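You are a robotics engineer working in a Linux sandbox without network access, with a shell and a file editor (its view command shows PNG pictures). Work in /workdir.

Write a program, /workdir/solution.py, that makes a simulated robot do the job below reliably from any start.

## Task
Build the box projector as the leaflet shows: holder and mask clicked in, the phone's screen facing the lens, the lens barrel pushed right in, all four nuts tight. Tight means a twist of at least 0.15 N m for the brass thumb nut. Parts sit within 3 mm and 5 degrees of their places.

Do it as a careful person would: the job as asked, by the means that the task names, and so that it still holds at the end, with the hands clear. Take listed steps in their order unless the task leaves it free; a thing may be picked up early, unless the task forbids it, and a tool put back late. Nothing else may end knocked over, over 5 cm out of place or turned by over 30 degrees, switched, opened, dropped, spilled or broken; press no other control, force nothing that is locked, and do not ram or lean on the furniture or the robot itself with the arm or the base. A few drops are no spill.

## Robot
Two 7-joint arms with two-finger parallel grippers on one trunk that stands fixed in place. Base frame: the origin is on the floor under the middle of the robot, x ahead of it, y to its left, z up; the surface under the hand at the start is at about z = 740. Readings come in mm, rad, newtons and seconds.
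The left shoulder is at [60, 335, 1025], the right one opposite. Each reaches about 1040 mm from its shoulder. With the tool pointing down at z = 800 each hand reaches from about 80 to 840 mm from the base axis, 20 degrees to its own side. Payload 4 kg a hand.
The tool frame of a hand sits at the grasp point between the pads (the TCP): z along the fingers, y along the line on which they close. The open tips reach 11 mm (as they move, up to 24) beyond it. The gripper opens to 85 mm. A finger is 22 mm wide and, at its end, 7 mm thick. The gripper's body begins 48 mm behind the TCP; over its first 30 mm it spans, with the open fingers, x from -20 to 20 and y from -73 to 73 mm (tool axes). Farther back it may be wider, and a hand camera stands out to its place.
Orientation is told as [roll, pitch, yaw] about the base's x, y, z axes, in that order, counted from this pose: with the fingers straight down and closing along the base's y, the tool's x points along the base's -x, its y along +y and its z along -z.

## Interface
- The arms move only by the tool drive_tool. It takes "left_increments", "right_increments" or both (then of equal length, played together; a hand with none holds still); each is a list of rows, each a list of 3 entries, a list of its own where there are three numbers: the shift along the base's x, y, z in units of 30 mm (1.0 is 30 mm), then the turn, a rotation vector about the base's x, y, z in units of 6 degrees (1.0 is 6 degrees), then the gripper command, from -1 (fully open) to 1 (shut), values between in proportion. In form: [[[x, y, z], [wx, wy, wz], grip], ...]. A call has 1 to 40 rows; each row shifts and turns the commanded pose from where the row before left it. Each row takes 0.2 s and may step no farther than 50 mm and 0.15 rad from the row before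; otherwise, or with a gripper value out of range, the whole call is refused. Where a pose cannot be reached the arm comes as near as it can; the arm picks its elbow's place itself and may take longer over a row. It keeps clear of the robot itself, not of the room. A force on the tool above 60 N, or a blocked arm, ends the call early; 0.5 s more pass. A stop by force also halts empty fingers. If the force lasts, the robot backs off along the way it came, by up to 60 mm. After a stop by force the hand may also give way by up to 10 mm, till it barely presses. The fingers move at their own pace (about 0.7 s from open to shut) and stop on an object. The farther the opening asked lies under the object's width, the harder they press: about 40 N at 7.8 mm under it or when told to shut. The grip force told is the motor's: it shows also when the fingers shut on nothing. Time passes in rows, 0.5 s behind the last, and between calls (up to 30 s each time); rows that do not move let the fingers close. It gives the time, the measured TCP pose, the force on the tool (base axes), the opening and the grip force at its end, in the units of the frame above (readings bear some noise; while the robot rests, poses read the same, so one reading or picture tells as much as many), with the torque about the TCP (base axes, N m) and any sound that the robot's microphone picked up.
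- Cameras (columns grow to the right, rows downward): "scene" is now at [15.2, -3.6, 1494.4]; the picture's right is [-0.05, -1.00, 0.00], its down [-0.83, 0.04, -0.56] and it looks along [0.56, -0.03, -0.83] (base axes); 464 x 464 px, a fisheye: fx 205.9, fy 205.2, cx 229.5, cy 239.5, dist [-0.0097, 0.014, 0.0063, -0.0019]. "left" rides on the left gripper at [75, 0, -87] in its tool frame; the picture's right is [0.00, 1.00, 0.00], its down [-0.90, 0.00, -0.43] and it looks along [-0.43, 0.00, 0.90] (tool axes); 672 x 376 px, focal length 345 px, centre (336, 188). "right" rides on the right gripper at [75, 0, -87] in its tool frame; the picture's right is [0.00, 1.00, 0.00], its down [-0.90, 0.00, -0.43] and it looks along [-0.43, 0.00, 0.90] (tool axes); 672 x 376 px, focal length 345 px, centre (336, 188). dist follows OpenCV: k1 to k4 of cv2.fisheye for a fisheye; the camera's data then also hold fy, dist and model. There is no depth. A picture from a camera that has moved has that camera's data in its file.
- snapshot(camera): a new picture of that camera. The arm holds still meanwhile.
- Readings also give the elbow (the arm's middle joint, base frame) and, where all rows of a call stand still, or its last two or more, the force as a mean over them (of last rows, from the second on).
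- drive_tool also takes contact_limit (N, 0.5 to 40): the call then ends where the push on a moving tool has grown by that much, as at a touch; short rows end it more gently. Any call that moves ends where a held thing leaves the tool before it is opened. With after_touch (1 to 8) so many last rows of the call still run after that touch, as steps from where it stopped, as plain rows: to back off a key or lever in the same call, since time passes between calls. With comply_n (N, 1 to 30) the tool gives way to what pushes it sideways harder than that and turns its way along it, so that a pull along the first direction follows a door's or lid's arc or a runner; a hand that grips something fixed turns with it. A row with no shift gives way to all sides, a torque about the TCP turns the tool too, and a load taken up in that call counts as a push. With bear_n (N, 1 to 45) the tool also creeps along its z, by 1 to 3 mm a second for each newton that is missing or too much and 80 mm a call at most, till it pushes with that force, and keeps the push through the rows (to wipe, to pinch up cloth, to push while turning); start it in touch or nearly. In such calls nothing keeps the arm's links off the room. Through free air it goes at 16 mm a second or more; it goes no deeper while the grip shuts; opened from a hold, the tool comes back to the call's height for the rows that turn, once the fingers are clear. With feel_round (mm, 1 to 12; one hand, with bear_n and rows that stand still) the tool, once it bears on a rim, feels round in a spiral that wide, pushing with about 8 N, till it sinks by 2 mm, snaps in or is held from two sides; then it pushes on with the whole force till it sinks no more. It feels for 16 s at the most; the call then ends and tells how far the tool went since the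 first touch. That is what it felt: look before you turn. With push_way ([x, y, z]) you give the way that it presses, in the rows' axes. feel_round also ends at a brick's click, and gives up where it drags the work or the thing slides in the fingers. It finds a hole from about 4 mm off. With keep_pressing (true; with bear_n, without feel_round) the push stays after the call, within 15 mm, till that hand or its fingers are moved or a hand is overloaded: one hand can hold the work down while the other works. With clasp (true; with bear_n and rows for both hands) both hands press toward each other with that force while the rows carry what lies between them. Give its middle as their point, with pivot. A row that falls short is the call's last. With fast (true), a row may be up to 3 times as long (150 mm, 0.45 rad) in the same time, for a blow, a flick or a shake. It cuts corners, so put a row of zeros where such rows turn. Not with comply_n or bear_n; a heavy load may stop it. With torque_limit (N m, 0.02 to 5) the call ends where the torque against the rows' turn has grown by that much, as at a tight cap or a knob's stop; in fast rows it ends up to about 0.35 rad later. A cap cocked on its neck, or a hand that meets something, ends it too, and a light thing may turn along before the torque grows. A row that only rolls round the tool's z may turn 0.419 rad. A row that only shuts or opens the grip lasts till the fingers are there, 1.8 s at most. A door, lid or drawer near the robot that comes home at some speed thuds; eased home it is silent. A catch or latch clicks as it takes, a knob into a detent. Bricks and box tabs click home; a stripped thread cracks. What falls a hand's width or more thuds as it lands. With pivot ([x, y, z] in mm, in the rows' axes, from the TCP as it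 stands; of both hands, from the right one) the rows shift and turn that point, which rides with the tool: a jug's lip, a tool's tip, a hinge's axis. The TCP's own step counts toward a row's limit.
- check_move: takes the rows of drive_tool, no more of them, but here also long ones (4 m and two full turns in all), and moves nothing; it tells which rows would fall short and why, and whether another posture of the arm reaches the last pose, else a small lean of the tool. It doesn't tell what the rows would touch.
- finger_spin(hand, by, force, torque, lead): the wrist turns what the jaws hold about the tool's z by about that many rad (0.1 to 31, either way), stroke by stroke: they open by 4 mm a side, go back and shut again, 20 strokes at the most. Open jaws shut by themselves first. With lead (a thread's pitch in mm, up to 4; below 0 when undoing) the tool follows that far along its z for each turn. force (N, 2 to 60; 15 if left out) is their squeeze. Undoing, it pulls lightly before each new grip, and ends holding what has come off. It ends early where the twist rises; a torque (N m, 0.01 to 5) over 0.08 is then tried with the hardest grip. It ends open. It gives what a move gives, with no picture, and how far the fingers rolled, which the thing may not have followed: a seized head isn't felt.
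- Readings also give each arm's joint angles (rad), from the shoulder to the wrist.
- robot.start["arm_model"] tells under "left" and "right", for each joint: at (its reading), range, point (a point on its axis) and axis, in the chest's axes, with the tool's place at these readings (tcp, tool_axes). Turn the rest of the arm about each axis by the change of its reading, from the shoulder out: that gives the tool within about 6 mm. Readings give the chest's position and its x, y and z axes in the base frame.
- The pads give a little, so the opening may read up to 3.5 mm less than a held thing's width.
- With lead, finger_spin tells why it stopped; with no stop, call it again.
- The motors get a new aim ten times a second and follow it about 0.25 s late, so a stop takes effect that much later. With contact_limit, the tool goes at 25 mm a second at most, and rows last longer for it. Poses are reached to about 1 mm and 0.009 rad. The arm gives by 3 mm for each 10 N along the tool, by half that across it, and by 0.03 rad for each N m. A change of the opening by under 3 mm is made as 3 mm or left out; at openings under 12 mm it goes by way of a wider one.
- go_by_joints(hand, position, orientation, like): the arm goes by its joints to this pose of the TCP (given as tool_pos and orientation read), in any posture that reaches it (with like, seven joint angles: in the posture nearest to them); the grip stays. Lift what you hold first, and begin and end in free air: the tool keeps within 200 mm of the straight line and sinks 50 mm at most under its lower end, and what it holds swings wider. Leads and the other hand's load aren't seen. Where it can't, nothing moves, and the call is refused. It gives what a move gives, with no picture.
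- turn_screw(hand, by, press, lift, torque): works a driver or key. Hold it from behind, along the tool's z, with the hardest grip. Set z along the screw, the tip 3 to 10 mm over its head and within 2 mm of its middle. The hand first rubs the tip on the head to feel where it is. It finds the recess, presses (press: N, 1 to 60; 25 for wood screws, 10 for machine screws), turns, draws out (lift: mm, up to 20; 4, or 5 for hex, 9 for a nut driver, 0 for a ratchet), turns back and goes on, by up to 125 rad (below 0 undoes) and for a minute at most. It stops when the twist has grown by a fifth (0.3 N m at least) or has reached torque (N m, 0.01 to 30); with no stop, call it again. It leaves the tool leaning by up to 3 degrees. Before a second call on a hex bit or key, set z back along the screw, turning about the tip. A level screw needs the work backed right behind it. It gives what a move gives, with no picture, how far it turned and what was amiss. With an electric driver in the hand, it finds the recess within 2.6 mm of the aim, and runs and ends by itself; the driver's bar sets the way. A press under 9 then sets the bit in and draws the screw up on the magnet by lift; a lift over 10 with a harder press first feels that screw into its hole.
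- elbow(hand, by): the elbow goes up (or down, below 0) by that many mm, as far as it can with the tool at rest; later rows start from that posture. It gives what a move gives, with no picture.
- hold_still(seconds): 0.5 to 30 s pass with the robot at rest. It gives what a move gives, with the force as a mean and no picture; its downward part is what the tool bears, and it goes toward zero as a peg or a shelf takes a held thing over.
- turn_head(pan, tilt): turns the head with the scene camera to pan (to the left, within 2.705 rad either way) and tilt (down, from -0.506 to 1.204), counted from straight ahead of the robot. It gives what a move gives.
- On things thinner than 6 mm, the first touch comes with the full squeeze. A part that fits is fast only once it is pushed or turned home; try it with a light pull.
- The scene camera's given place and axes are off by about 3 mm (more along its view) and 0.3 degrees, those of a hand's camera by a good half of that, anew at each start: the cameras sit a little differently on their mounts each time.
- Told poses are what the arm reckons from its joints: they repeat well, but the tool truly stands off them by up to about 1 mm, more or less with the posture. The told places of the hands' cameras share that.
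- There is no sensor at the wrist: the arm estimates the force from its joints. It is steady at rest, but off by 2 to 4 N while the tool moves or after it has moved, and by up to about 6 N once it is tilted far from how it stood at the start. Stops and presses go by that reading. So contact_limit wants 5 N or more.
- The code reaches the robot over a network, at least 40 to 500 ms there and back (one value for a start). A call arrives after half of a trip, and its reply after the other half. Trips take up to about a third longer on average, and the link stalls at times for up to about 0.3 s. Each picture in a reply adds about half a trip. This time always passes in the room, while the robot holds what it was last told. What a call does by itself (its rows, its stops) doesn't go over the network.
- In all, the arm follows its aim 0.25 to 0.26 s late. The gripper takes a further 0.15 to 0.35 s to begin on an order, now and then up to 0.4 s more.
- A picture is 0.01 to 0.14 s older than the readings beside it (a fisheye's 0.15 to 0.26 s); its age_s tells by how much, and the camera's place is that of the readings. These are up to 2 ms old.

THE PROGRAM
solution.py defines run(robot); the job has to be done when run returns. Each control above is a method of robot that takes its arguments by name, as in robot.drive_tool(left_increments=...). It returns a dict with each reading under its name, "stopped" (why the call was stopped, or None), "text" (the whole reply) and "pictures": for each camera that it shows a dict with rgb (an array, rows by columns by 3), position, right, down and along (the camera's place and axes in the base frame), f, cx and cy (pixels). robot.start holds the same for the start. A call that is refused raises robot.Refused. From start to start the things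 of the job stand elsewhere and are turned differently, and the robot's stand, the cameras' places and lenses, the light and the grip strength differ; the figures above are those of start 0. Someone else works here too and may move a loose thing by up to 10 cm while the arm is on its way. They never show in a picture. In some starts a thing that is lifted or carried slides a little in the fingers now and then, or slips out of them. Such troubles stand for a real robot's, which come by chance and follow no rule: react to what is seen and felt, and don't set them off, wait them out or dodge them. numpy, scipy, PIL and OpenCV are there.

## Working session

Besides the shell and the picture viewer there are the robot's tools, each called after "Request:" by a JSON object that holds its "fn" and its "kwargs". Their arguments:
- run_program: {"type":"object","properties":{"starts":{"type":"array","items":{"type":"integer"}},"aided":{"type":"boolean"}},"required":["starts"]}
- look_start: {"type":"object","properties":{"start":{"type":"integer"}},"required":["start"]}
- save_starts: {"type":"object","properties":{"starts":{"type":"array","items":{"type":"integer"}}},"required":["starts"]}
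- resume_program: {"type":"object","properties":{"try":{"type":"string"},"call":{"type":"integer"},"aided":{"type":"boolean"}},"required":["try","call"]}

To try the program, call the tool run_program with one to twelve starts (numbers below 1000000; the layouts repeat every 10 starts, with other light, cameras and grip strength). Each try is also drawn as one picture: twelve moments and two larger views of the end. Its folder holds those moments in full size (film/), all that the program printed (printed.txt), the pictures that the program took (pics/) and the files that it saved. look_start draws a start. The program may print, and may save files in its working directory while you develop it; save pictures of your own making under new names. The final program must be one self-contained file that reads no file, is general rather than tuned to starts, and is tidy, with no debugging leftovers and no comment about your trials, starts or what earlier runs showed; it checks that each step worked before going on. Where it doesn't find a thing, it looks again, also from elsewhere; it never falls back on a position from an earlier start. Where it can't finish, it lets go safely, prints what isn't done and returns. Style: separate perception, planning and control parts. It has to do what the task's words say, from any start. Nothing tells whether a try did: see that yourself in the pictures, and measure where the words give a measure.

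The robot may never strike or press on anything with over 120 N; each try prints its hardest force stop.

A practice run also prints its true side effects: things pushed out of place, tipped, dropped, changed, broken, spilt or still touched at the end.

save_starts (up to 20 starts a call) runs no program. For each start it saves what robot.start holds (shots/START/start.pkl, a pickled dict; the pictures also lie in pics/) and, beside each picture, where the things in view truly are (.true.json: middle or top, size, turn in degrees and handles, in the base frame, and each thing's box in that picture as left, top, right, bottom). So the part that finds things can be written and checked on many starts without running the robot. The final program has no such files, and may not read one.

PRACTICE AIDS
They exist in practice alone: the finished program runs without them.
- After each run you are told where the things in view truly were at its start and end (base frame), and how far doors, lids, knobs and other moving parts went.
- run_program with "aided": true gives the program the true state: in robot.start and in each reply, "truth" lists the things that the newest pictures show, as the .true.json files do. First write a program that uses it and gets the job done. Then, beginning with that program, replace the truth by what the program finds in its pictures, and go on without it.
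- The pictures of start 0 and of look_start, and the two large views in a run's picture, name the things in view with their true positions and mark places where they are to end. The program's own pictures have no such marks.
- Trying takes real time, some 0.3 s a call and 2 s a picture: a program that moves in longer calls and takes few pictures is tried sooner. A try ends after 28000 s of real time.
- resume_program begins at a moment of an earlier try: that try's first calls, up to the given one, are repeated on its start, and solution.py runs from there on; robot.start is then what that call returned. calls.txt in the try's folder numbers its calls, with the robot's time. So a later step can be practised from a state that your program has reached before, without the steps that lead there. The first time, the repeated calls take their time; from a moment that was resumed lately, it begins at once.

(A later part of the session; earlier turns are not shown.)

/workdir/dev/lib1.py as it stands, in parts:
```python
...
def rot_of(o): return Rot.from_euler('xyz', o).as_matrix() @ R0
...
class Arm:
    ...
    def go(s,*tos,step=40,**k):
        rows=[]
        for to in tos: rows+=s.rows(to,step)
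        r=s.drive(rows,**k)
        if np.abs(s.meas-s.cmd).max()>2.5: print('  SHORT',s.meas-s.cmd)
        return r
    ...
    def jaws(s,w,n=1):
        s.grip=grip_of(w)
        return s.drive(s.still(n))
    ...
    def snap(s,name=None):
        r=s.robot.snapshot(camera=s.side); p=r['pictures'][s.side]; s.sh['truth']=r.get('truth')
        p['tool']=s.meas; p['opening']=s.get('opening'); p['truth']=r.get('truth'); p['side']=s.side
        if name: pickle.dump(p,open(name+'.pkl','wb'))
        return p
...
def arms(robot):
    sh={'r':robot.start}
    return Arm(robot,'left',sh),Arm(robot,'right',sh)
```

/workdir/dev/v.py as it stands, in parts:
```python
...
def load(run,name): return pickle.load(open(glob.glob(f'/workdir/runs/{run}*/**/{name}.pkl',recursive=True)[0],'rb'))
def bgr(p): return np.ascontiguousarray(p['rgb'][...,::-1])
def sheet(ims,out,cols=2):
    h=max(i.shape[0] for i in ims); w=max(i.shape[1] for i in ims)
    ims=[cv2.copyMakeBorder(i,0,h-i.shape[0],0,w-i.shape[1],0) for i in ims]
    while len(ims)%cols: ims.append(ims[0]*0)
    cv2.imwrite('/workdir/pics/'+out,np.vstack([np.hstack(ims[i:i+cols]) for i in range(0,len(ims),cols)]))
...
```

Request:
{"fn": "run_program", "kwargs": {"starts": [0], "aided": true}}

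```text
start 0: the program ran to its end; ended at 88 s after 45 calls; force stops 0; side effects: none; picture: runs/006_start0/film.png
truly, at the start (base frame, mm): white phone middle [715.0, -50.0, 778.0], turned 180.0 degrees; grooved corner post middle [394.0, 454.0, 750.0], turned -84.0 degrees; grooved corner post middle [410.0, 411.0, 780.0], turned 63.0 degrees; grooved corner post middle [539.0, 504.0, 789.0], turned 108.0 degrees; grooved corner post middle [342.0, 140.0, 780.0], turned 80.0 degrees; long blue panel middle [736.0, -280.0, 787.0], turned -90.0 degrees; long blue panel middle [692.0, -280.0, 787.0], turned -90.0 degrees; plain red panel middle [646.0, -310.0, 787.0], turned -90.0 degrees; red lens panel middle [575.0, -310.0, 787.0], turned -90.0 degrees; lens barrel middle [511.0, -170.0, 782.0], turned -90.0 degrees; projector lid middle [662.0, 377.0, 761.0], turned -90.0 degrees; teal phone holder middle [710.0, 130.0, 765.0], turned 0.0 degrees; black light mask middle [492.0, -310.0, 790.0], turned 0.0 degrees; brass thumb nut middle [480.0, 266.0, 756.0], turned -54.0 degrees; brass thumb nut middle [526.0, 323.0, 756.0], turned 13.0 degrees; brass thumb nut middle [645.0, 204.0, 756.0], turned -167.0 degrees
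truly, at the end (base frame, mm): white phone middle [715.0, -50.0, 778.0], turned 180.0 degrees; grooved corner post middle [394.0, 454.0, 750.0], turned -84.0 degrees; grooved corner post middle [410.0, 411.0, 780.0], turned 63.0 degrees; grooved corner post middle [539.0, 504.0, 789.0], turned 108.0 degrees; grooved corner post middle [342.0, 140.0, 780.0], turned 80.0 degrees; long blue panel middle [736.0, -280.0, 787.0], turned -90.0 degrees; long blue panel middle [692.0, -280.0, 787.0], turned -90.0 degrees; plain red panel middle [646.0, -310.0, 787.0], turned -90.0 degrees; red lens panel middle [575.0, -310.0, 787.0], turned -90.0 degrees; lens barrel middle [511.0, -170.0, 782.0], turned -90.0 degrees; projector lid middle [662.0, 377.0, 761.0], turned -90.0 degrees; teal phone holder middle [564.0, 121.0, 776.0], turned 89.0 degrees; black light mask middle [492.0, -310.0, 790.0], turned 0.0 degrees; brass thumb nut middle [480.0, 266.0, 756.0], turned -54.0 degrees; brass thumb nut middle [526.0, 323.0, 756.0], turned 13.0 degrees; brass thumb nut middle [645.0, 204.0, 756.0], turned -167.0 degrees
0.1] open 85.1 0.1
 l t 22.0 [420.  130.  949.8   0.1   0.1 180.2] F [-1.2, -0.6, 1.3] T [0.13, -0.22, 0.14] open 85.1 0.0
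 l t 28.4 [419.9 130.2 950.2  -0.1  -0.2  89.9] F [0.3, -1.2, 0.8] T [0.25, -0.04, 0.08] open 45.2 0.0
 l t 30.8 [419.9 130.2 950.2  -0.1  -0.2  89.9] F [0.4, -1.3, 0.7] T [0.25, -0.02, 0.08] open 25.3 0.0
 l t 33.5 [419.9 130.2 950.2  -0.1  -0.2  89.9] F [0.3, -1.2, 0.7] T [0.24, -0.03, 0.08] open 0.0 29.0
  SHORT [ 7.  -5.6  8.1  0.3  6.5 -0.2]
at l t 44.5 [709.8 129.6 775.    0.1  15.   90. ] F [-1.3, 0.6, 2.1] T [-0.02, -0.22, 0.21] open 45.2 0.1
shut l t 47.2 [709.9 129.7 775.3   0.1  15.   90. ] F [-1.4, 0.6, 2.2] T [0.02, -0.21, 0.2] open 26.0 39.8
lift l t 48.9 [709.5 130.  795.5   0.1  15.   90. ] F [0.5, -1.0, -1.0] T [0.14, -0.03, 0.01] open 26.0 39.8
   T teal phone holder [710.0, 131.0, 881.0] 0.0 0 [865.0, 896.0]
 l t 50.3 [709.8 130.5 890.8   0.1  15.   90. ] F [-0.6, -0.4, 0.9] T [0.23, -0.17, 0.22] open 26.0 39.6
   T teal phone holder [559.0, 120.0, 881.0] 90.0 0 [865.0, 896.0]
hover l t 59.8 [560.2 120.2 792.3   0.   15.1 179.8] F [-1.1, 0.2, 2.4] T [0.02, -0.22, 0.21] open 26.0 40.1
   T teal phone holder [559.0, 120.0, 782.0] 90.0 0 [767.0, 798.0]
  STOP stopped in row 5 (left hand): the force on the tool changed by as much as was asked; the commanded pose now lies on the row's line, as far along as the tool got
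  TEXT ["stopped in row 5 (left hand): the force on the tool changed by as much as was asked; the commanded pose now lies on the row's line, as far along as the tool got"]
touch l t 62.1 [560.2 120.  786.9   0.   15.1 179.8] F [-0.6, -0.3, 2.0] T [0.1, -0.14, 0.13] open 26.0 39.9
rest l t 63.6 [560.2 120.  786.9   0.   15.1 179.8] F [-0.7, -0.6, 1.5] T [0.11, -0.17, 0.13] open 26.0 39.9
   T teal phone holder [559.0, 120.0, 777.0] 90.0 0 [761.0, 792.0]
  TEXT ['the left tool went since the first touch: [4.6, 1.4, 0.1]']
felt l t 81.5 [564.5 121.6 786.8   0.   15.2 179. ] F [-1.8, 3.8, 9.1] T [-0.1, -0.05, 0.13] open 26.0 39.4
rest l t 82.9 [564.5 121.3 786.7  -0.1  15.2 179.1] F [-1.8, 3.6, 9.0] T [-0.03, -0.1, 0.13] open 26.0 40.1
   T teal phone holder [564.0, 121.0, 777.0] 89.0 0 [761.0, 792.0]
 l t 85.3 [564.5 120.9 786.8   0.   15.1 178.9] F [-0.4, 0.5, 2.1] T [-0.17, -0.07, 0.14] open 39.5 0.1
  SHORT [-0.9 -2.2 -3.3  0.  -0.1  1. ]
 l t 86.9 [563.6 119.4 896.7   0.   15.1 180. ] F [-0.6, 0.1, 1.6] T [-0.02, -0.05, 0.14] open 39.5 0.0
   T teal phone holder [564.0, 121.0, 776.0] 89.0 0 [761.0, 792.0]
```

```bash
cd /workdir; sed 's/  */ /g' runs/006_start0/printed.txt | cut -c1-300; cd dev; python3 -c "
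from v import *
sheet([bgr(load('006',n))[::-1,::-1] for n in ['hand0','hand90','hand90_25','hand90_0']]+[bgr(load('006',n)) for n in ['h1','h3','h5','h8']],'a.png')"
```

```text
 TEXT ['right hand out of reach, approached as far as the arm can: row 9 (row 9: joint 4 at its end (1 is at the shoulder); short by 11.0 mm and 0.105 rad)']
 SHORT [ 6. -4.9 6.9 -0.3 6.2 0. ]
 SHORT [ 7.2 -5.8 8.1 -0.1 6.3 -0. ]
 l t 12.4 [419.2 129.8 949.8 0.1 0. 0. ] F [-1.0, 0.3, 0.2] T [0.0, -0.26, 0.08] open 85.1 0.0
 l t 17.2 [420.4 129.8 949.9 0.2 0. 90.1] F [-0.9, 0.7, 2.0] T [-0.01, -0.27, 0.1] open 85.1 0.1
 l t 22.0 [420. 130. 949.8 0.1 0.1 180.2] F [-1.2, -0.6, 1.3] T [0.13, -0.22, 0.14] open 85.1 0.0
 l t 28.4 [419.9 130.2 950.2 -0.1 -0.2 89.9] F [0.3, -1.2, 0.8] T [0.25, -0.04, 0.08] open 45.2 0.0
 l t 30.8 [419.9 130.2 950.2 -0.1 -0.2 89.9] F [0.4, -1.3, 0.7] T [0.25, -0.02, 0.08] open 25.3 0.0
 l t 33.5 [419.9 130.2 950.2 -0.1 -0.2 89.9] F [0.3, -1.2, 0.7] T [0.24, -0.03, 0.08] open 0.0 29.0
 SHORT [ 7. -5.6 8.1 0.3 6.5 -0.2]
at l t 44.5 [709.8 129.6 775. 0.1 15. 90. ] F [-1.3, 0.6, 2.1] T [-0.02, -0.22, 0.21] open 45.2 0.1
shut l t 47.2 [709.9 129.7 775.3 0.1 15. 90. ] F [-1.4, 0.6, 2.2] T [0.02, -0.21, 0.2] open 26.0 39.8
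lift l t 48.9 [709.5 130. 795.5 0.1 15. 90. ] F [0.5, -1.0, -1.0] T [0.14, -0.03, 0.01] open 26.0 39.8
 T teal phone holder [710.0, 131.0, 881.0] 0.0 0 [865.0, 896.0]
 l t 50.3 [709.8 130.5 890.8 0.1 15. 90. ] F [-0.6, -0.4, 0.9] T [0.23, -0.17, 0.22] open 26.0 39.6
 T teal phone holder [559.0, 120.0, 881.0] 90.0 0 [865.0, 896.0]
hover l t 59.8 [560.2 120.2 792.3 0. 15.1 179.8] F [-1.1, 0.2, 2.4] T [0.02, -0.22, 0.21] open 26.0 40.1
 T teal phone holder [559.0, 120.0, 782.0] 90.0 0 [767.0, 798.0]
 STOP stopped in row 5 (left hand): the force on the tool changed by as much as was asked; the commanded pose now lies on the row's line, as far along as the tool got
 TEXT ["stopped in row 5 (left hand): the force on the tool changed by as much as was asked; the commanded pose now lies on the row's line, as far along as the tool got"]
touch l t 62.1 [560.2 120. 786.9 0. 15.1 179.8] F [-0.6, -0.3, 2.0] T [0.1, -0.14, 0.13] open 26.0 39.9
rest l t 63.6 [560.2 120. 786.9 0. 15.1 179.8] F [-0.7, -0.6, 1.5] T [0.11, -0.17, 0.13] open 26.0 39.9
 T teal phone holder [559.0, 120.0, 777.0] 90.0 0 [761.0, 792.0]
 TEXT ['the left tool went since the first touch: [4.6, 1.4, 0.1]']
felt l t 81.5 [564.5 121.6 786.8 0. 15.2 179. ] F [-1.8, 3.8, 9.1] T [-0.1, -0.05, 0.13] open 26.0 39.4
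rest l t 82.9 [564.5 121.3 786.7 -0.1 15.2 179.1] F [-1.8, 3.6, 9.0] T [-0.03, -0.1, 0.13] open 26.0 40.1
 T teal phone holder [564.0, 121.0, 777.0] 89.0 0 [761.0, 792.0]
 l t 85.3 [564.5 120.9 786.8 0. 15.1 178.9] F [-0.4, 0.5, 2.1] T [-0.17, -0.07, 0.14] open 39.5 0.1
 SHORT [-0.9 -2.2 -3.3 0. -0.1 1. ]
 l t 86.9 [563.6 119.4 896.7 0. 15.1 180. ] F [-0.6, 0.1, 1.6] T [-0.02, -0.05, 0.14] open 39.5 0.0
 T teal phone holder [564.0, 121.0, 776.0] 89.0 0 [761.0, 792.0]
```

View /workdir/pics/a.png

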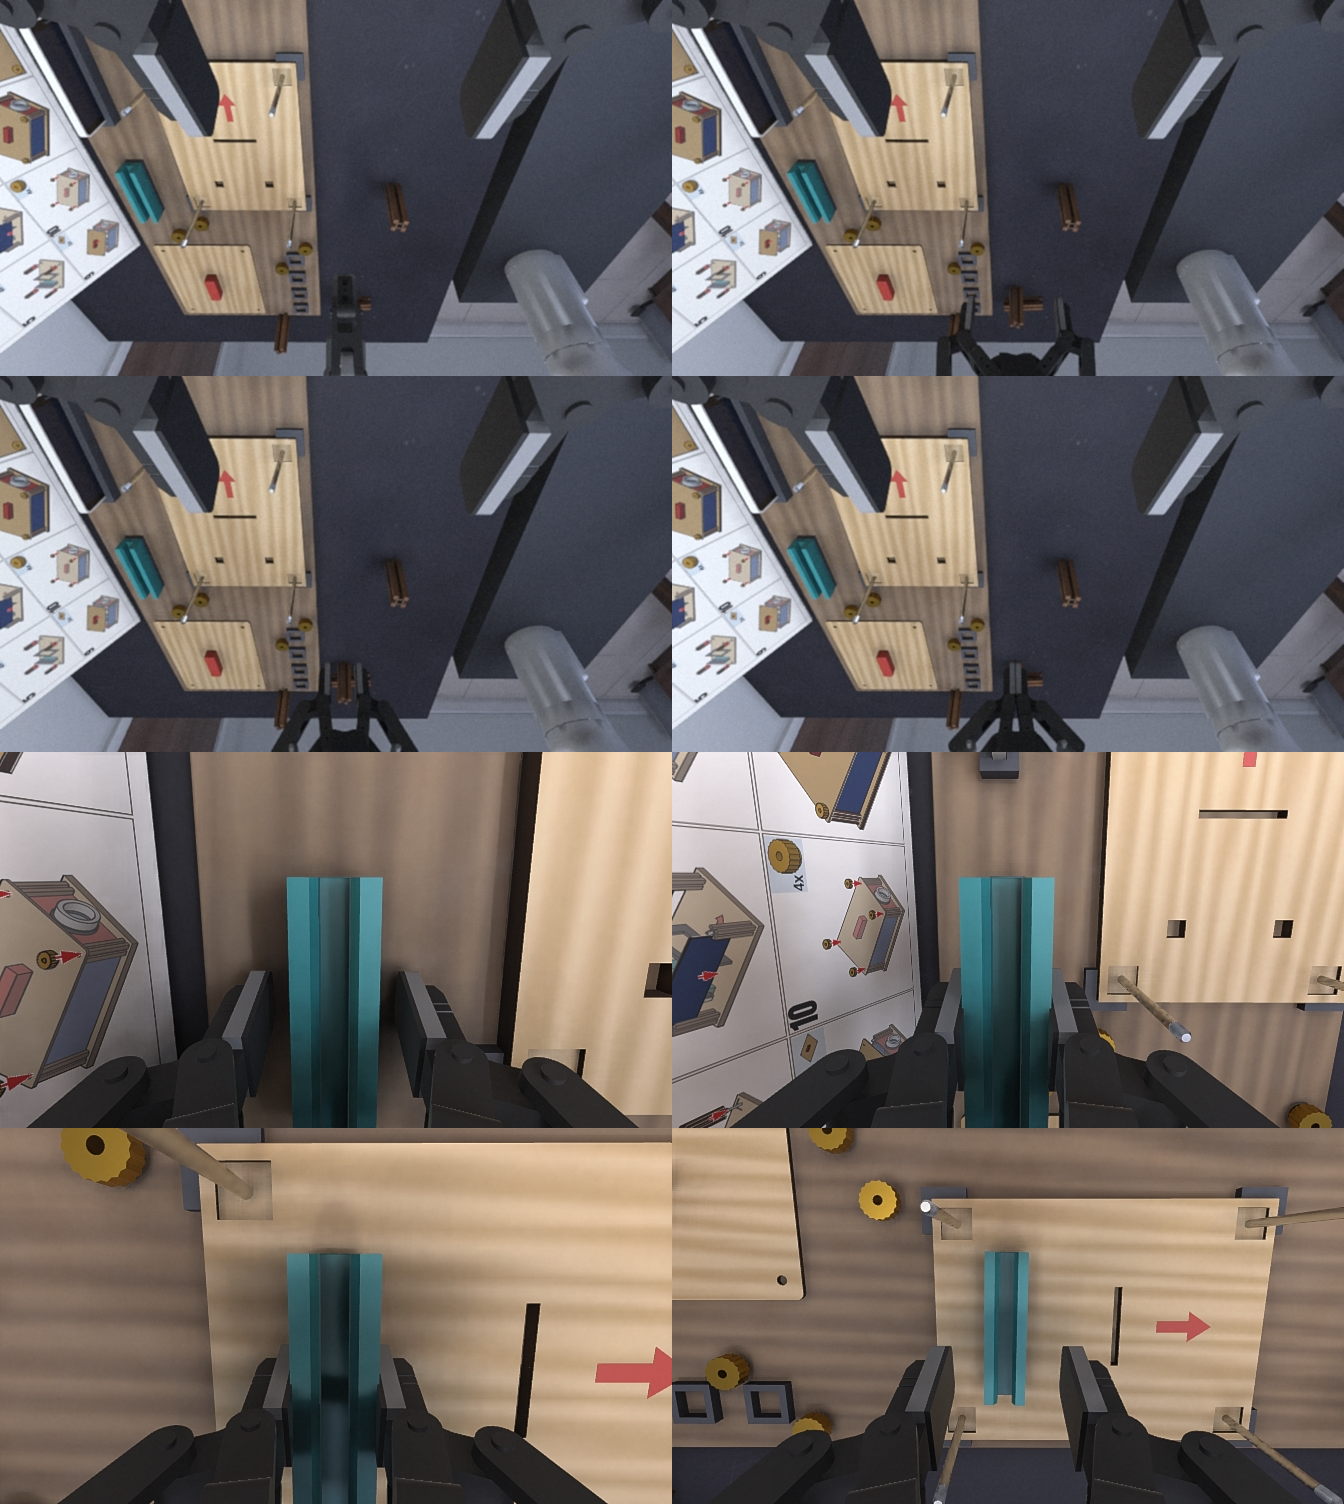

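```bash
cd /workdir/dev && cat > e5.py <<'EOF'
def over(target,dist,pitch,yaw):
    R=rot_of(np.radians([0,pitch,yaw]))
    cam=np.array(target,float)-dist*(R@np.array([-0.43,0,0.903]))
    return np.r_[cam-R@np.array([75,0,-87.]),0,pitch,yaw]
def run(robot):
    L,R=arms(robot)
    t0=time.time()
    tr=robot.start['truth']
    ph=[t for t in tr if 'phone' in t['name'] and 'white' in t['name']][0]['centre']
    B=np.array([ph[0]-155,ph[1]+105,761.])
    R.go([450,-350,1050,0,0,-20])
    L.go(over(B,300,0,0)); L.snap('Lc0')
    L.go(over(B,300,25,90)); L.snap('Lc1')
    L.go(over(B,300,45,180)); L.snap('Lc2')
    L.go(over(B,260,10,180)); L.snap('Lc3')
    for i,(x,y) in enumerate([(-130,130),(-130,380),(100,380),(100,130)]):
        L.go(over(B+[x,y,0],350,25,180)); L.snap('Ls%d'%i)
    k=0
    for t in tr:
        if 'holder' in t['name'] or 'lid' in t['name'] or t['tilt'] not in (0,90) or ('post' in t['name'] and t['tilt']==90):
            L.go(over(t['centre'],230,25,180)); L.snap('Lo%d'%k); k+=1
    L.go([400,450,1050,0,20,180])
    R.go(over(B,300,0,0)); R.snap('Rc0')
    R.go(over(B,300,25,-90)); R.snap('Rc1')
    R.go(over(B,300,45,-180)); R.snap('Rc2')
    R.go(over(B,260,10,-180)); R.snap('Rc3')
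    for i,(x,y) in enumerate([(100,-150),(100,-350),(-50,-300)]):
        R.go(over(B+[x,y,0],350,25,-180)); R.snap('Rs%d'%i)
    if ph[0]<720 and ph[1]==-50 and [t for t in tr if 'holder' in t['name']][0]['centre'][0]==710:
        R.go([400,-250,1050,0,0,0]); R.go([330,-100,1030,0,-64,30])
        L.go([500,100,1000,0,0,120])
        for yaw in (120,210,300-90-180):
            L.go([520,10,940,0,0,yaw]); p=R.snap(); p['other']=L.meas; pickle.dump(p,open('hand%d.pkl'%yaw,'wb'))
        for w in (45,25,0):
            L.jaws(w); p=R.snap(); p['other']=L.meas; pickle.dump(p,open('handw%d.pkl'%w,'wb'))
    print(time.time()-t0)
EOF
cat lib1.py e5.py > ../solution.py
```

```text
(no output)
```

Request:
{"fn": "run_program", "kwargs": {"starts": [0,1,2,3,4,5,6,7,8,9], "aided": true}}

```text
start 0: the program ran to its end; ended at 99 s after 53 calls; force stops 0; side effects: none; picture: runs/007_start0/film.png
truly, at the start (base frame, mm): white phone middle [715.0, -50.0, 778.0], turned 180.0 degrees; grooved corner post middle [394.0, 454.0, 750.0], turned -84.0 degrees; grooved corner post middle [410.0, 411.0, 780.0], turned 63.0 degrees; grooved corner post middle [539.0, 504.0, 789.0], turned 108.0 degrees; grooved corner post middle [342.0, 140.0, 780.0], turned 80.0 degrees; long blue panel middle [736.0, -280.0, 787.0], turned -90.0 degrees; long blue panel middle [692.0, -280.0, 787.0], turned -90.0 degrees; plain red panel middle [646.0, -310.0, 787.0], turned -90.0 degrees; red lens panel middle [575.0, -310.0, 787.0], turned -90.0 degrees; lens barrel middle [511.0, -170.0, 782.0], turned -90.0 degrees; projector lid middle [662.0, 377.0, 761.0], turned -90.0 degrees; teal phone holder middle [710.0, 130.0, 765.0], turned 0.0 degrees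; black light mask middle [492.0, -310.0, 790.0], turned 0.0 degrees; brass thumb nut middle [480.0, 266.0, 756.0], turned -54.0 degrees; brass thumb nut middle [526.0, 323.0, 756.0], turned 13.0 degrees; brass thumb nut middle [645.0, 204.0, 756.0], turned -167.0 degrees
truly, at the end (base frame, mm): white phone middle [715.0, -50.0, 778.0], turned 180.0 degrees; grooved corner post middle [394.0, 454.0, 750.0], turned -84.0 degrees; grooved corner post middle [410.0, 411.0, 780.0], turned 63.0 degrees; grooved corner post middle [539.0, 504.0, 789.0], turned 108.0 degrees; grooved corner post middle [342.0, 140.0, 780.0], turned 80.0 degrees; long blue panel middle [736.0, -280.0, 787.0], turned -90.0 degrees; long blue panel middle [692.0, -280.0, 787.0], turned -90.0 degrees; plain red panel middle [646.0, -310.0, 787.0], turned -90.0 degrees; red lens panel middle [575.0, -310.0, 787.0], turned -90.0 degrees; lens barrel middle [511.0, -170.0, 782.0], turned -90.0 degrees; projector lid middle [662.0, 377.0, 761.0], turned -90.0 degrees; teal phone holder middle [710.0, 130.0, 765.0], turned 0.0 degrees; brass thumb nut middle [480.0, 266.0, 756.0], turned -54.0 degrees; brass thumb nut middle [526.0, 323.0, 756.0], turned 13.0 degrees; brass thumb nut middle [645.0, 204.0, 756.0], turned -167.0 degrees; brass thumb nut middle [688.0, 233.0, 756.0], turned 107.0 degrees
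  TEXT ['right hand out of reach, approached as far as the arm can: row 12 (row 12: joint 4 at its end (1 is at the shoulder); short by 9.0 mm and 0.07 rad)']
  SHORT [ 16.  -30.5   6.1  -0.3  12.8  -5.6]
  TEXT ['left hand out of reach, approached as far as the arm can: row 2 (row 2: joint 1 at its end (1 is at the shoulder); short by 9.0 mm and 0.0 rad)']
  SHORT [-7.2 38.5 25.   0.1 -0.3  0. ]
  SHORT [-7.3 38.5 25.1  0.2  0.1 -0. ]
  TEXT ['left hand out of reach, approached as far as the arm can: row 16 (row 16: joint 1, 7 at its end (1 is at the shoulder); short by 1.0 mm and 0.105 rad)']
  SHORT [-7.6 39.7 25.5  0.1  0.1 79.1]
84.19647669792175

start 1: the program ran to its end; ended at 55 s after 36 calls; force stops 0; side effects: none; picture: runs/007_start1/film.png
truly, at the start (base frame, mm): white phone middle [765.0, 50.0, 778.0], turned 180.0 degrees; grooved corner post middle [550.0, 567.0, 789.0], turned -90.0 degrees; grooved corner post middle [461.0, 605.0, 780.0], turned -41.0 degrees; grooved corner post middle [495.0, 485.0, 780.0], turned 18.0 degrees; grooved corner post middle [624.0, 398.0, 789.0], turned -28.0 degrees; long blue panel middle [786.0, -180.0, 787.0], turned -90.0 degrees; long blue panel middle [742.0, -180.0, 787.0], turned -90.0 degrees; plain red panel middle [696.0, -210.0, 787.0], turned -90.0 degrees; red lens panel middle [625.0, -210.0, 787.0], turned -90.0 degrees; lens barrel middle [561.0, -70.0, 782.0], turned -90.0 degrees; projector lid middle [676.0, 544.0, 761.0], turned -88.0 degrees; teal phone holder middle [766.0, 186.0, 765.0], turned -23.0 degrees; black light mask middle [542.0, -210.0, 790.0], turned 0.0 degrees; brass thumb nut middle [495.0, 333.0, 747.0], turned -166.0 degrees; brass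 thumb nut middle [594.0, 347.0, 756.0], turned -100.0 degrees; brass thumb nut middle [644.0, 333.0, 756.0], turned -141.0 degrees
truly, at the end (base frame, mm): white phone middle [765.0, 50.0, 778.0], turned 180.0 degrees; grooved corner post middle [550.0, 567.0, 789.0], turned -90.0 degrees; grooved corner post middle [461.0, 605.0, 780.0], turned -41.0 degrees; grooved corner post middle [495.0, 485.0, 780.0], turned 18.0 degrees; grooved corner post middle [624.0, 398.0, 789.0], turned -28.0 degrees; long blue panel middle [786.0, -180.0, 787.0], turned -90.0 degrees; long blue panel middle [742.0, -180.0, 787.0], turned -90.0 degrees; plain red panel middle [696.0, -210.0, 787.0], turned -90.0 degrees; red lens panel middle [625.0, -210.0, 787.0], turned -90.0 degrees; lens barrel middle [561.0, -70.0, 782.0], turned -90.0 degrees; projector lid middle [676.0, 544.0, 761.0], turned -88.0 degrees; teal phone holder middle [766.0, 186.0, 765.0], turned -23.0 degrees; black light mask middle [542.0, -210.0, 790.0], turned 0.0 degrees; brass thumb nut middle [708.0, 323.0, 756.0], turned -90.0 degrees; projector base middle [610.0, 155.0, 798.0], turned -90.0 degrees; projector parts board middle [660.0, 155.0, 754.0], turned -90.0 degrees
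  TEXT ['right hand out of reach, approached as far as the arm can: row 2 (row 2: joint 4 at its end (1 is at the shoulder); short by 4.0 mm and 0.087 rad)']
  SHORT [-51.   25.9  -5.1   0.2 -23.7  84.2]
  SHORT [-50.2  26.   -5.1  20.2 -41.5  85.3]
  TEXT ['right hand out of reach, approached as far as the arm can: row 5 (row 5: joint 4 at its end (1 is at the shoulder); short by 15.0 mm and 0.087 rad)']
  SHORT [-82.2  25.3  -1.1  -4.   -8.8  84.5]
  SHORT [-82.8  24.8  -0.1  10.8 -22.3  84.9]
  SHORT [-83.1  24.9  -0.6  10.8 -22.1  85. ]
  SHORT [-83.2  25.9  -0.2  10.9 -22.4  84.9]
46.21581292152405

start 2: the program ran to its end; ended at 63 s after 38 calls; force stops 0; side effects: none; picture: runs/007_start2/film.png
truly, at the start (base frame, mm): white phone middle [715.0, -150.0, 778.0], turned 179.0 degrees; grooved corner post middle [418.0, 366.0, 780.0], turned 141.0 degrees; grooved corner post middle [444.0, 320.0, 780.0], turned -57.0 degrees; grooved corner post middle [423.0, 251.0, 780.0], turned 14.0 degrees; grooved corner post middle [406.0, 137.0, 750.0], turned -101.0 degrees; long blue panel middle [736.0, -380.0, 787.0], turned -90.0 degrees; long blue panel middle [692.0, -380.0, 787.0], turned -90.0 degrees; plain red panel middle [646.0, -410.0, 787.0], turned -90.0 degrees; red lens panel middle [575.0, -410.0, 787.0], turned -90.0 degrees; lens barrel middle [511.0, -270.0, 782.0], turned -90.0 degrees; projector lid middle [662.0, 277.0, 761.0], turned -90.0 degrees; teal phone holder middle [710.0, 30.0, 765.0], turned 0.0 degrees; black light mask middle [492.0, -410.0, 790.0], turned 0.0 degrees; brass thumb nut middle [358.0, 115.0, 747.0], turned -133.0 degrees; brass thumb nut middle [546.0, 123.0, 756.0], turned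 -90.0 degrees; brass thumb nut middle [602.0, 123.0, 756.0], turned -90.0 degrees
truly, at the end (base frame, mm): white phone middle [715.0, -150.0, 778.0], turned 179.0 degrees; grooved corner post middle [418.0, 366.0, 780.0], turned 141.0 degrees; grooved corner post middle [444.0, 320.0, 780.0], turned -57.0 degrees; grooved corner post middle [423.0, 251.0, 780.0], turned 14.0 degrees; grooved corner post middle [406.0, 137.0, 750.0], turned -101.0 degrees; long blue panel middle [736.0, -380.0, 787.0], turned -90.0 degrees; long blue panel middle [692.0, -380.0, 787.0], turned -90.0 degrees; plain red panel middle [646.0, -410.0, 787.0], turned -90.0 degrees; red lens panel middle [575.0, -410.0, 787.0], turned -90.0 degrees; lens barrel middle [511.0, -270.0, 782.0], turned -90.0 degrees; projector lid middle [662.0, 277.0, 761.0], turned -90.0 degrees; teal phone holder middle [710.0, 30.0, 765.0], turned 0.0 degrees; black light mask middle [492.0, -410.0, 790.0], turned 0.0 degrees; brass thumb nut middle [602.0, 123.0, 756.0], turned -90.0 degrees; brass thumb nut middle [658.0, 123.0, 756.0], turned -90.0 degrees; projector base middle [560.0, -45.0, 798.0], turned -90.0 degrees
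49.83150577545166

start 3: the program ran to its end; ended at 56 s after 36 calls; force stops 0; side effects: none; picture: runs/007_start3/film.png
truly, at the start (base frame, mm): white phone middle [765.0, 0.0, 778.0], turned 180.0 degrees; grooved corner post middle [550.0, 517.0, 789.0], turned -90.0 degrees; grooved corner post middle [491.0, 502.0, 780.0], turned 16.0 degrees; grooved corner post middle [481.0, 423.0, 780.0], turned -157.0 degrees; grooved corner post middle [388.0, 170.0, 780.0], turned -162.0 degrees; long blue panel middle [786.0, -230.0, 787.0], turned -90.0 degrees; long blue panel middle [742.0, -230.0, 787.0], turned -90.0 degrees; plain red panel middle [696.0, -260.0, 787.0], turned -90.0 degrees; red lens panel middle [625.0, -260.0, 787.0], turned -90.0 degrees; lens barrel middle [561.0, -120.0, 782.0], turned -90.0 degrees; projector lid middle [714.0, 505.0, 761.0], turned 52.0 degrees; teal phone holder middle [760.0, 180.0, 765.0], turned 0.0 degrees; black light mask middle [542.0, -260.0, 790.0], turned 0.0 degrees; brass thumb nut middle [427.0, 301.0, 747.0], turned 139.0 degrees; brass thumb nut middle [591.0, 283.0, 756.0], turned -147.0 degrees; brass thumb nut middle [652.0, 273.0, 756.0], turned -90.0 degrees
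truly, at the end (base frame, mm): white phone middle [765.0, 0.0, 778.0], turned 180.0 degrees; grooved corner post middle [550.0, 517.0, 789.0], turned -90.0 degrees; grooved corner post middle [491.0, 502.0, 780.0], turned 16.0 degrees; grooved corner post middle [481.0, 423.0, 780.0], turned -157.0 degrees; grooved corner post middle [388.0, 170.0, 780.0], turned -162.0 degrees; long blue panel middle [786.0, -230.0, 787.0], turned -90.0 degrees; long blue panel middle [742.0, -230.0, 787.0], turned -90.0 degrees; plain red panel middle [696.0, -260.0, 787.0], turned -90.0 degrees; red lens panel middle [625.0, -260.0, 787.0], turned -90.0 degrees; lens barrel middle [561.0, -120.0, 782.0], turned -90.0 degrees; projector lid middle [714.0, 505.0, 761.0], turned 52.0 degrees; teal phone holder middle [760.0, 180.0, 765.0], turned 0.0 degrees; black light mask middle [542.0, -260.0, 790.0], turned 0.0 degrees; brass thumb nut middle [652.0, 273.0, 756.0], turned -90.0 degrees; brass thumb nut middle [674.0, 335.0, 756.0], turned 90.0 degrees; projector base middle [610.0, 105.0, 798.0], turned -90.0 degrees
39.25244617462158

start 4: the program ran to its end; ended at 66 s after 40 calls; force stops 0; side effects: none; picture: runs/007_start4/film.png
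truly, at the start (base frame, mm): white phone middle [715.0, -50.0, 778.0], turned 179.0 degrees; grooved corner post middle [414.0, 498.0, 780.0], turned -14.0 degrees; grooved corner post middle [402.0, 378.0, 750.0], turned 103.0 degrees; grooved corner post middle [441.0, 398.0, 780.0], turned -78.0 degrees; grooved corner post middle [329.0, 266.0, 780.0], turned 111.0 degrees; long blue panel middle [736.0, -280.0, 787.0], turned -90.0 degrees; long blue panel middle [692.0, -280.0, 787.0], turned -90.0 degrees; plain red panel middle [646.0, -310.0, 787.0], turned -90.0 degrees; red lens panel middle [575.0, -310.0, 787.0], turned -90.0 degrees; lens barrel middle [511.0, -170.0, 782.0], turned -90.0 degrees; projector lid middle [662.0, 377.0, 761.0], turned -90.0 degrees; teal phone holder middle [741.0, 91.0, 764.0], turned 1.0 degrees; black light mask middle [492.0, -310.0, 790.0], turned 0.0 degrees; brass thumb nut middle [452.0, 261.0, 751.0], turned 116.0 degrees; brass thumb nut middle [525.0, 268.0, 756.0], turned -23.0 degrees; brass thumb nut middle [602.0, 223.0, 756.0], turned -90.0 degrees
truly, at the end (base frame, mm): white phone middle [715.0, -50.0, 778.0], turned 179.0 degrees; grooved corner post middle [414.0, 498.0, 780.0], turned -14.0 degrees; grooved corner post middle [402.0, 378.0, 750.0], turned 103.0 degrees; grooved corner post middle [441.0, 398.0, 780.0], turned -78.0 degrees; grooved corner post middle [329.0, 266.0, 780.0], turned 111.0 degrees; long blue panel middle [736.0, -280.0, 787.0], turned -90.0 degrees; long blue panel middle [692.0, -280.0, 787.0], turned -90.0 degrees; plain red panel middle [646.0, -310.0, 787.0], turned -90.0 degrees; red lens panel middle [575.0, -310.0, 787.0], turned -90.0 degrees; lens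 barrel middle [511.0, -170.0, 782.0], turned -90.0 degrees; projector lid middle [662.0, 377.0, 761.0], turned -90.0 degrees; teal phone holder middle [741.0, 91.0, 764.0], turned 1.0 degrees; black light mask middle [492.0, -310.0, 790.0], turned 0.0 degrees; brass thumb nut middle [452.0, 261.0, 751.0], turned 116.0 degrees; brass thumb nut middle [525.0, 268.0, 756.0], turned -23.0 degrees; brass thumb nut middle [602.0, 223.0, 756.0], turned -90.0 degrees
  TEXT ['left hand out of reach, approached as far as the arm can: row 9 (row 9: joint 4 at its end (1 is at the shoulder); short by 34.0 mm and 0.0 rad)']
  SHORT [ 25.7 -18.7  13.2  -0.1  -0.1  -0.4]
  SHORT [ 25.9 -18.8  13.1  -0.1  -0.3  -0.4]
  SHORT [ 26.  -18.   13.3   0.1   0.1  -0.3]
  SHORT [ 26.1 -18.3  13.2   0.1   0.2  -0.3]
  SHORT [ 25.5 -18.4  12.9   0.1   0.2  -0.1]
53.5840539932251

start 5: the program ran to its end; ended at 59 s after 38 calls; force stops 0; side effects: none; picture: runs/007_start5/film.png
truly, at the start (base frame, mm): white phone middle [765.0, 50.0, 778.0], turned 180.0 degrees; grooved corner post middle [463.0, 477.0, 780.0], turned 153.0 degrees; grooved corner post middle [550.0, 511.0, 789.0], turned -90.0 degrees; grooved corner post middle [473.0, 574.0, 780.0], turned -176.0 degrees; grooved corner post middle [602.0, 422.0, 789.0], turned 154.0 degrees; long blue panel middle [786.0, -180.0, 787.0], turned -90.0 degrees; long blue panel middle [742.0, -180.0, 787.0], turned -90.0 degrees; plain red panel middle [696.0, -210.0, 787.0], turned -90.0 degrees; red lens panel middle [625.0, -210.0, 787.0], turned -90.0 degrees; lens barrel middle [561.0, -70.0, 782.0], turned -90.0 degrees; projector lid middle [712.0, 477.0, 761.0], turned -90.0 degrees; teal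 phone holder middle [781.0, 303.0, 765.0], turned -3.0 degrees; black light mask middle [542.0, -210.0, 790.0], turned 0.0 degrees; brass thumb nut middle [501.0, 374.0, 751.0], turned 158.0 degrees; brass thumb nut middle [575.0, 335.0, 756.0], turned 126.0 degrees; brass thumb nut middle [652.0, 323.0, 756.0], turned -90.0 degrees
truly, at the end (base frame, mm): white phone middle [765.0, 50.0, 778.0], turned 180.0 degrees; grooved corner post middle [463.0, 477.0, 780.0], turned 153.0 degrees; grooved corner post middle [550.0, 511.0, 789.0], turned -90.0 degrees; grooved corner post middle [473.0, 574.0, 780.0], turned -176.0 degrees; grooved corner post middle [602.0, 422.0, 789.0], turned 154.0 degrees; long blue panel middle [786.0, -180.0, 787.0], turned -90.0 degrees; long blue panel middle [742.0, -180.0, 787.0], turned -90.0 degrees; plain red panel middle [696.0, -210.0, 787.0], turned -90.0 degrees; red lens panel middle [625.0, -210.0, 787.0], turned -90.0 degrees; lens barrel middle [561.0, -70.0, 782.0], turned -90.0 degrees; projector lid middle [712.0, 477.0, 761.0], turned -90.0 degrees; teal phone holder middle [781.0, 303.0, 765.0], turned -3.0 degrees; black light mask middle [542.0, -210.0, 790.0], turned 0.0 degrees; brass thumb nut middle [501.0, 374.0, 751.0], turned 158.0 degrees; brass thumb nut middle [575.0, 335.0, 756.0], turned 126.0 degrees; projector base middle [610.0, 155.0, 798.0], turned -90.0 degrees
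  TEXT ['right hand out of reach, approached as far as the arm can: row 2 (row 2: joint 4 at its end (1 is at the shoulder); short by 4.0 mm and 0.087 rad)']
  SHORT [-50.6  26.4  -5.4   0.2 -23.8  84.6]
  SHORT [-50.2  26.4  -3.6  20.2 -41.9  85.2]
  TEXT ['right hand out of reach, approached as far as the arm can: row 5 (row 5: joint 4 at its end (1 is at the shoulder); short by 15.0 mm and 0.087 rad)']
  SHORT [-82.4  25.7  -0.9  -3.9  -8.9  84.2]
  SHORT [-82.2  25.2  -0.1  10.7 -22.3  85. ]
  SHORT [-82.3  25.6  -0.8  10.7 -22.2  85.1]
  SHORT [-82.6  24.7  -0.7  11.2 -22.4  84.9]
56.41373038291931

start 6: the program ran to its end; ended at 46 s after 38 calls; force stops 0; side effects: none; picture: runs/007_start6/film.png
truly, at the start (base frame, mm): white phone middle [765.0, -100.0, 778.0], turned 179.0 degrees; grooved corner post middle [450.0, 401.0, 750.0], turned 101.0 degrees; grooved corner post middle [601.0, 296.0, 789.0], turned -32.0 degrees; grooved corner post middle [462.0, 289.0, 780.0], turned 83.0 degrees; grooved corner post middle [405.0, 164.0, 780.0], turned 143.0 degrees; long blue panel middle [786.0, -330.0, 787.0], turned -90.0 degrees; long blue panel middle [742.0, -330.0, 787.0], turned -90.0 degrees; plain red panel middle [696.0, -360.0, 787.0], turned -90.0 degrees; red lens panel middle [625.0, -360.0, 787.0], turned -90.0 degrees; lens barrel middle [561.0, -220.0, 782.0], turned -90.0 degrees; projector lid middle [712.0, 327.0, 761.0], turned -90.0 degrees; teal phone holder middle [760.0, 80.0, 765.0], turned 0.0 degrees; black light mask middle [542.0, -360.0, 790.0], turned 0.0 degrees; brass thumb nut middle [464.0, 132.0, 747.0], turned -155.0 degrees; brass thumb nut middle [584.0, 212.0, 756.0], turned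 -54.0 degrees; brass thumb nut middle [652.0, 173.0, 756.0], turned -90.0 degrees
truly, at the end (base frame, mm): white phone middle [765.0, -100.0, 778.0], turned 179.0 degrees; grooved corner post middle [450.0, 401.0, 750.0], turned 101.0 degrees; grooved corner post middle [601.0, 296.0, 789.0], turned -32.0 degrees; grooved corner post middle [462.0, 289.0, 780.0], turned 83.0 degrees; grooved corner post middle [405.0, 164.0, 780.0], turned 143.0 degrees; long blue panel middle [786.0, -330.0, 787.0], turned -90.0 degrees; long blue panel middle [742.0, -330.0, 787.0], turned -90.0 degrees; plain red panel middle [696.0, -360.0, 787.0], turned -90.0 degrees; red lens panel middle [625.0, -360.0, 787.0], turned -90.0 degrees; lens barrel middle [561.0, -220.0, 782.0], turned -90.0 degrees; projector lid middle [712.0, 327.0, 761.0], turned -90.0 degrees; teal phone holder middle [760.0, 80.0, 765.0], turned 0.0 degrees; black light mask middle [542.0, -360.0, 790.0], turned 0.0 degrees; brass thumb nut middle [652.0, 173.0, 756.0], turned -90.0 degrees; brass thumb nut middle [702.0, 165.0, 756.0], turned 87.0 degrees; projector base middle [610.0, 5.0, 798.0], turned -90.0 degrees
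  TEXT ['right hand out of reach, approached as far as the arm can: row 10 (row 10: joint 6, 7 at its end (1 is at the shoulder); short by 6.0 mm and 0.0 rad)']
  SHORT [-2.1 -5.3  0.7  0.1 -0.1  0. ]
  TEXT ['right hand out of reach, approached as far as the arm can: row 1 (row 1: joint 6, 7 at its end (1 is at the shoulder); short by 4.0 mm and 0.087 rad)']
  SHORT [-56.2  22.3  -4.6   0.2 -25.1  90. ]
  TEXT ['right hand out of reach, approached as far as the arm can: row 1 (row 1: joint 6, 7 at its end (1 is at the shoulder); short by 5.0 mm and 0.087 rad)']
  SHORT [ 34.5  -7.3  16.8   0.2 -45.1 179.5]
  TEXT ['right hand out of reach, approached as far as the arm can: row 1 (row 1: joint 6, 7 at its end (1 is at the shoulder); short by 16.0 mm and 0.087 rad)']
  SHORT [-66.9  -8.1  32.2   0.7  -9.7 179.5]
  SHORT [-67.   -8.2  32.    0.8 -39.4 179.5]
  SHORT [-67.2  -9.   31.5   0.9 -39.5 179.5]
  SHORT [-67.1  -8.3  32.4   0.6 -39.9 179.4]
47.31479239463806

start 7: the program ran to its end; ended at 70 s after 38 calls; force stops 0; side effects: none; picture: runs/007_start7/film.png
truly, at the start (base frame, mm): white phone middle [765.0, -50.0, 778.0], turned 180.0 degrees; grooved corner post middle [599.0, 494.0, 789.0], turned 28.0 degrees; grooved corner post middle [493.0, 413.0, 780.0], turned 140.0 degrees; grooved corner post middle [452.0, 388.0, 750.0], turned 69.0 degrees; grooved corner post middle [577.0, 235.0, 789.0], turned -111.0 degrees; long blue panel middle [786.0, -280.0, 787.0], turned -90.0 degrees; long blue panel middle [742.0, -280.0, 787.0], turned -90.0 degrees; plain red panel middle [696.0, -310.0, 787.0], turned -90.0 degrees; red lens panel middle [625.0, -310.0, 787.0], turned -90.0 degrees; lens barrel middle [561.0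, -170.0, 782.0], turned -90.0 degrees; projector lid middle [712.0, 377.0, 761.0], turned -90.0 degrees; teal phone holder middle [760.0, 130.0, 765.0], turned 0.0 degrees; black light mask middle [542.0, -310.0, 790.0], turned 0.0 degrees; brass thumb nut middle [450.0, 265.0, 747.0], turned -102.0 degrees; brass thumb nut middle [591.0, 305.0, 756.0], turned 147.0 degrees; brass thumb nut middle [633.0, 201.0, 756.0], turned 140.0 degrees
truly, at the end (base frame, mm): white phone middle [765.0, -50.0, 778.0], turned 180.0 degrees; grooved corner post middle [599.0, 494.0, 789.0], turned 28.0 degrees; grooved corner post middle [493.0, 413.0, 780.0], turned 140.0 degrees; grooved corner post middle [452.0, 388.0, 750.0], turned 69.0 degrees; grooved corner post middle [577.0, 235.0, 789.0], turned -111.0 degrees; long blue panel middle [786.0, -280.0, 787.0], turned -90.0 degrees; long blue panel middle [742.0, -280.0, 787.0], turned -90.0 degrees; plain red panel middle [696.0, -310.0, 787.0], turned -90.0 degrees; red lens panel middle [625.0, -310.0, 787.0], turned -90.0 degrees; lens barrel middle [561.0, -170.0, 782.0], turned -90.0 degrees; projector lid middle [712.0, 377.0, 761.0], turned -90.0 degrees; teal phone holder middle [760.0, 130.0, 765.0], turned 0.0 degrees; black light mask middle [542.0, -310.0, 790.0], turned 0.0 degrees; brass thumb nut middle [633.0, 201.0, 756.0], turned 140.0 degrees; brass thumb nut middle [708.0, 223.0, 756.0], turned -90.0 degrees; projector base middle [610.0, 55.0, 798.0], turned -90.0 degrees
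44.799333333969116

start 8: the program ran to its end; ended at 61 s after 38 calls; force stops 0; side effects: none; picture: runs/007_start8/film.png
truly, at the start (base frame, mm): white phone middle [765.0, 50.0, 778.0], turned 180.0 degrees; grooved corner post middle [461.0, 459.0, 780.0], turned 14.0 degrees; grooved corner post middle [591.0, 525.0, 789.0], turned 54.0 degrees; grooved corner post middle [591.0, 573.0, 789.0], turned -173.0 degrees; grooved corner post middle [454.0, 415.0, 750.0], turned 94.0 degrees; long blue panel middle [786.0, -180.0, 787.0], turned -90.0 degrees; long blue panel middle [742.0, -180.0, 787.0], turned -90.0 degrees; plain red panel middle [696.0, -210.0, 787.0], turned -90.0 degrees; red lens panel middle [625.0, -210.0, 787.0], turned -90.0 degrees; lens barrel middle [561.0, -70.0, 782.0], turned -90.0 degrees; projector lid middle [712.0, 477.0, 761.0], turned -90.0 degrees; teal phone holder middle [804.0, 264.0, 762.0], turned -169.0 degrees; black light mask middle [542.0, -210.0, 790.0], turned 0.0 degrees; brass thumb nut middle [393.0, 288.0, 747.0], turned 151.0 degrees; brass thumb nut middle [590.0, 355.0, 756.0], turned 81.0 degrees; brass thumb nut middle [647.0, 310.0, 756.0], turned -45.0 degrees
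truly, at the end (base frame, mm): white phone middle [765.0, 50.0, 778.0], turned 180.0 degrees; grooved corner post middle [461.0, 459.0, 780.0], turned 14.0 degrees; grooved corner post middle [591.0, 525.0, 789.0], turned 54.0 degrees; grooved corner post middle [591.0, 573.0, 789.0], turned -173.0 degrees; grooved corner post middle [454.0, 415.0, 750.0], turned 94.0 degrees; long blue panel middle [786.0, -180.0, 787.0], turned -90.0 degrees; long blue panel middle [742.0, -180.0, 787.0], turned -90.0 degrees; plain red panel middle [696.0, -210.0, 787.0], turned -90.0 degrees; red lens panel middle [625.0, -210.0, 787.0], turned -90.0 degrees; lens barrel middle [561.0, -70.0, 782.0], turned -90.0 degrees; projector lid middle [712.0, 477.0, 761.0], turned -90.0 degrees; teal phone holder middle [804.0, 264.0, 762.0], turned -169.0 degrees; black light mask middle [542.0, -210.0, 790.0], turned 0.0 degrees; brass thumb nut middle [716.0, 334.0, 756.0], turned -139.0 degrees; projector base middle [610.0, 155.0, 798.0], turned -90.0 degrees; projector parts board middle [660.0, 155.0, 754.0], turned -90.0 degrees
  TEXT ['right hand out of reach, approached as far as the arm can: row 2 (row 2: joint 4 at its end (1 is at the shoulder); short by 4.0 mm and 0.105 rad)']
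  SHORT [-52.2  26.5  -6.4   0.1 -23.5  84.9]
  SHORT [-50.8  26.6  -4.4  19.9 -42.1  85.7]
  TEXT ['right hand out of reach, approached as far as the arm can: row 5 (row 5: joint 4 at its end (1 is at the shoulder); short by 15.0 mm and 0.087 rad)']
  SHORT [-82.9  25.6  -0.6  -3.9  -9.   84.5]
  SHORT [-82.4  26.7  -0.6  10.9 -22.6  85.4]
  SHORT [-82.5  25.6   0.   11.  -22.5  85.4]
  SHORT [-81.8  25.4  -0.1  10.9 -22.6  85.4]
56.69295024871826

start 9: the program ran to its end; ended at 52 s after 36 calls; force stops 0; side effects: none; picture: runs/007_start9/film.png
truly, at the start (base frame, mm): white phone middle [715.0, -100.0, 778.0], turned 180.0 degrees; grooved corner post middle [418.0, 288.0, 780.0], turned -50.0 degrees; grooved corner post middle [429.0, 398.0, 780.0], turned 88.0 degrees; grooved corner post middle [420.0, 346.0, 780.0], turned -34.0 degrees; grooved corner post middle [391.0, 149.0, 780.0], turned 68.0 degrees; long blue panel middle [736.0, -330.0, 787.0], turned -90.0 degrees; long blue panel middle [692.0, -330.0, 787.0], turned -90.0 degrees; plain red panel middle [646.0, -360.0, 787.0], turned -90.0 degrees; red lens panel middle [575.0, -360.0, 787.0], turned -90.0 degrees; lens barrel middle [511.0, -220.0, 782.0], turned -90.0 degrees; projector lid middle [653.0, 417.0, 761.0], turned -90.0 degrees; teal phone holder middle [710.0, 80.0, 765.0], turned 0.0 degrees; black light mask middle [492.0, -360.0, 790.0], turned 0.0 degrees; brass thumb nut middle [371.0, 238.0, 747.0], turned -101.0 degrees; brass thumb nut middle [546.0, 173.0, 756.0], turned -90.0 degrees; brass thumb nut middle [602.0, 173.0, 756.0], turned -90.0 degrees
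truly, at the end (base frame, mm): white phone middle [715.0, -100.0, 778.0], turned 180.0 degrees; grooved corner post middle [418.0, 288.0, 780.0], turned -50.0 degrees; grooved corner post middle [429.0, 398.0, 780.0], turned 88.0 degrees; grooved corner post middle [420.0, 346.0, 780.0], turned -34.0 degrees; grooved corner post middle [391.0, 149.0, 780.0], turned 68.0 degrees; long blue panel middle [736.0, -330.0, 787.0], turned -90.0 degrees; long blue panel middle [692.0, -330.0, 787.0], turned -90.0 degrees; plain red panel middle [646.0, -360.0, 787.0], turned -90.0 degrees; red lens panel middle [575.0, -360.0, 787.0], turned -90.0 degrees; lens barrel middle [511.0, -220.0, 782.0], turned -90.0 degrees; projector lid middle [653.0, 417.0, 761.0], turned -90.0 degrees; teal phone holder middle [710.0, 80.0, 765.0], turned 0.0 degrees; black light mask middle [492.0, -360.0, 790.0], turned 0.0 degrees; brass thumb nut middle [602.0, 173.0, 756.0], turned -90.0 degrees; brass thumb nut middle [671.0, 218.0, 756.0], turned 51.0 degrees; projector base middle [560.0, 5.0, 798.0], turned -90.0 degrees
  TEXT ['right hand out of reach, approached as far as the arm can: row 2 (row 2: joint 6, 7 at its end (1 is at the shoulder); short by 3.0 mm and 0.087 rad)']
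  SHORT [-52.3  26.2  -4.7   0.2 -24.   86.3]
  TEXT ['right hand out of reach, approached as far as the arm can: row 1 (row 1: joint 6, 7 at its end (1 is at the shoulder); short by 6.0 mm and 0.105 rad)']
  SHORT [ 39.6  -2.6  16.4   0.2 -44.  176.3]
  TEXT ['right hand out of reach, approached as far as the arm can: row 1 (row 1: joint 6, 7 at its end (1 is at the shoulder); short by 16.0 mm and 0.087 rad)']
  SHORT [-61.9  -3.8  31.5   0.2  -8.4 176.3]
  SHORT [-61.8  -4.4  31.3   1.5 -38.2 175.9]
  SHORT [-62.2  -3.5  31.4   1.7 -38.2 176. ]
  SHORT [-62.2  -3.5  30.8   1.5 -38.6 175.9]
45.22809100151062
```

```bash
cd /workdir; ls runs
```

```text
002_start1
003_start0
004_start0
005_start0
006_start0
007_start0
007_start1
007_start2
007_start3
007_start4
007_start5
007_start6
007_start7
007_start8
007_start9
```

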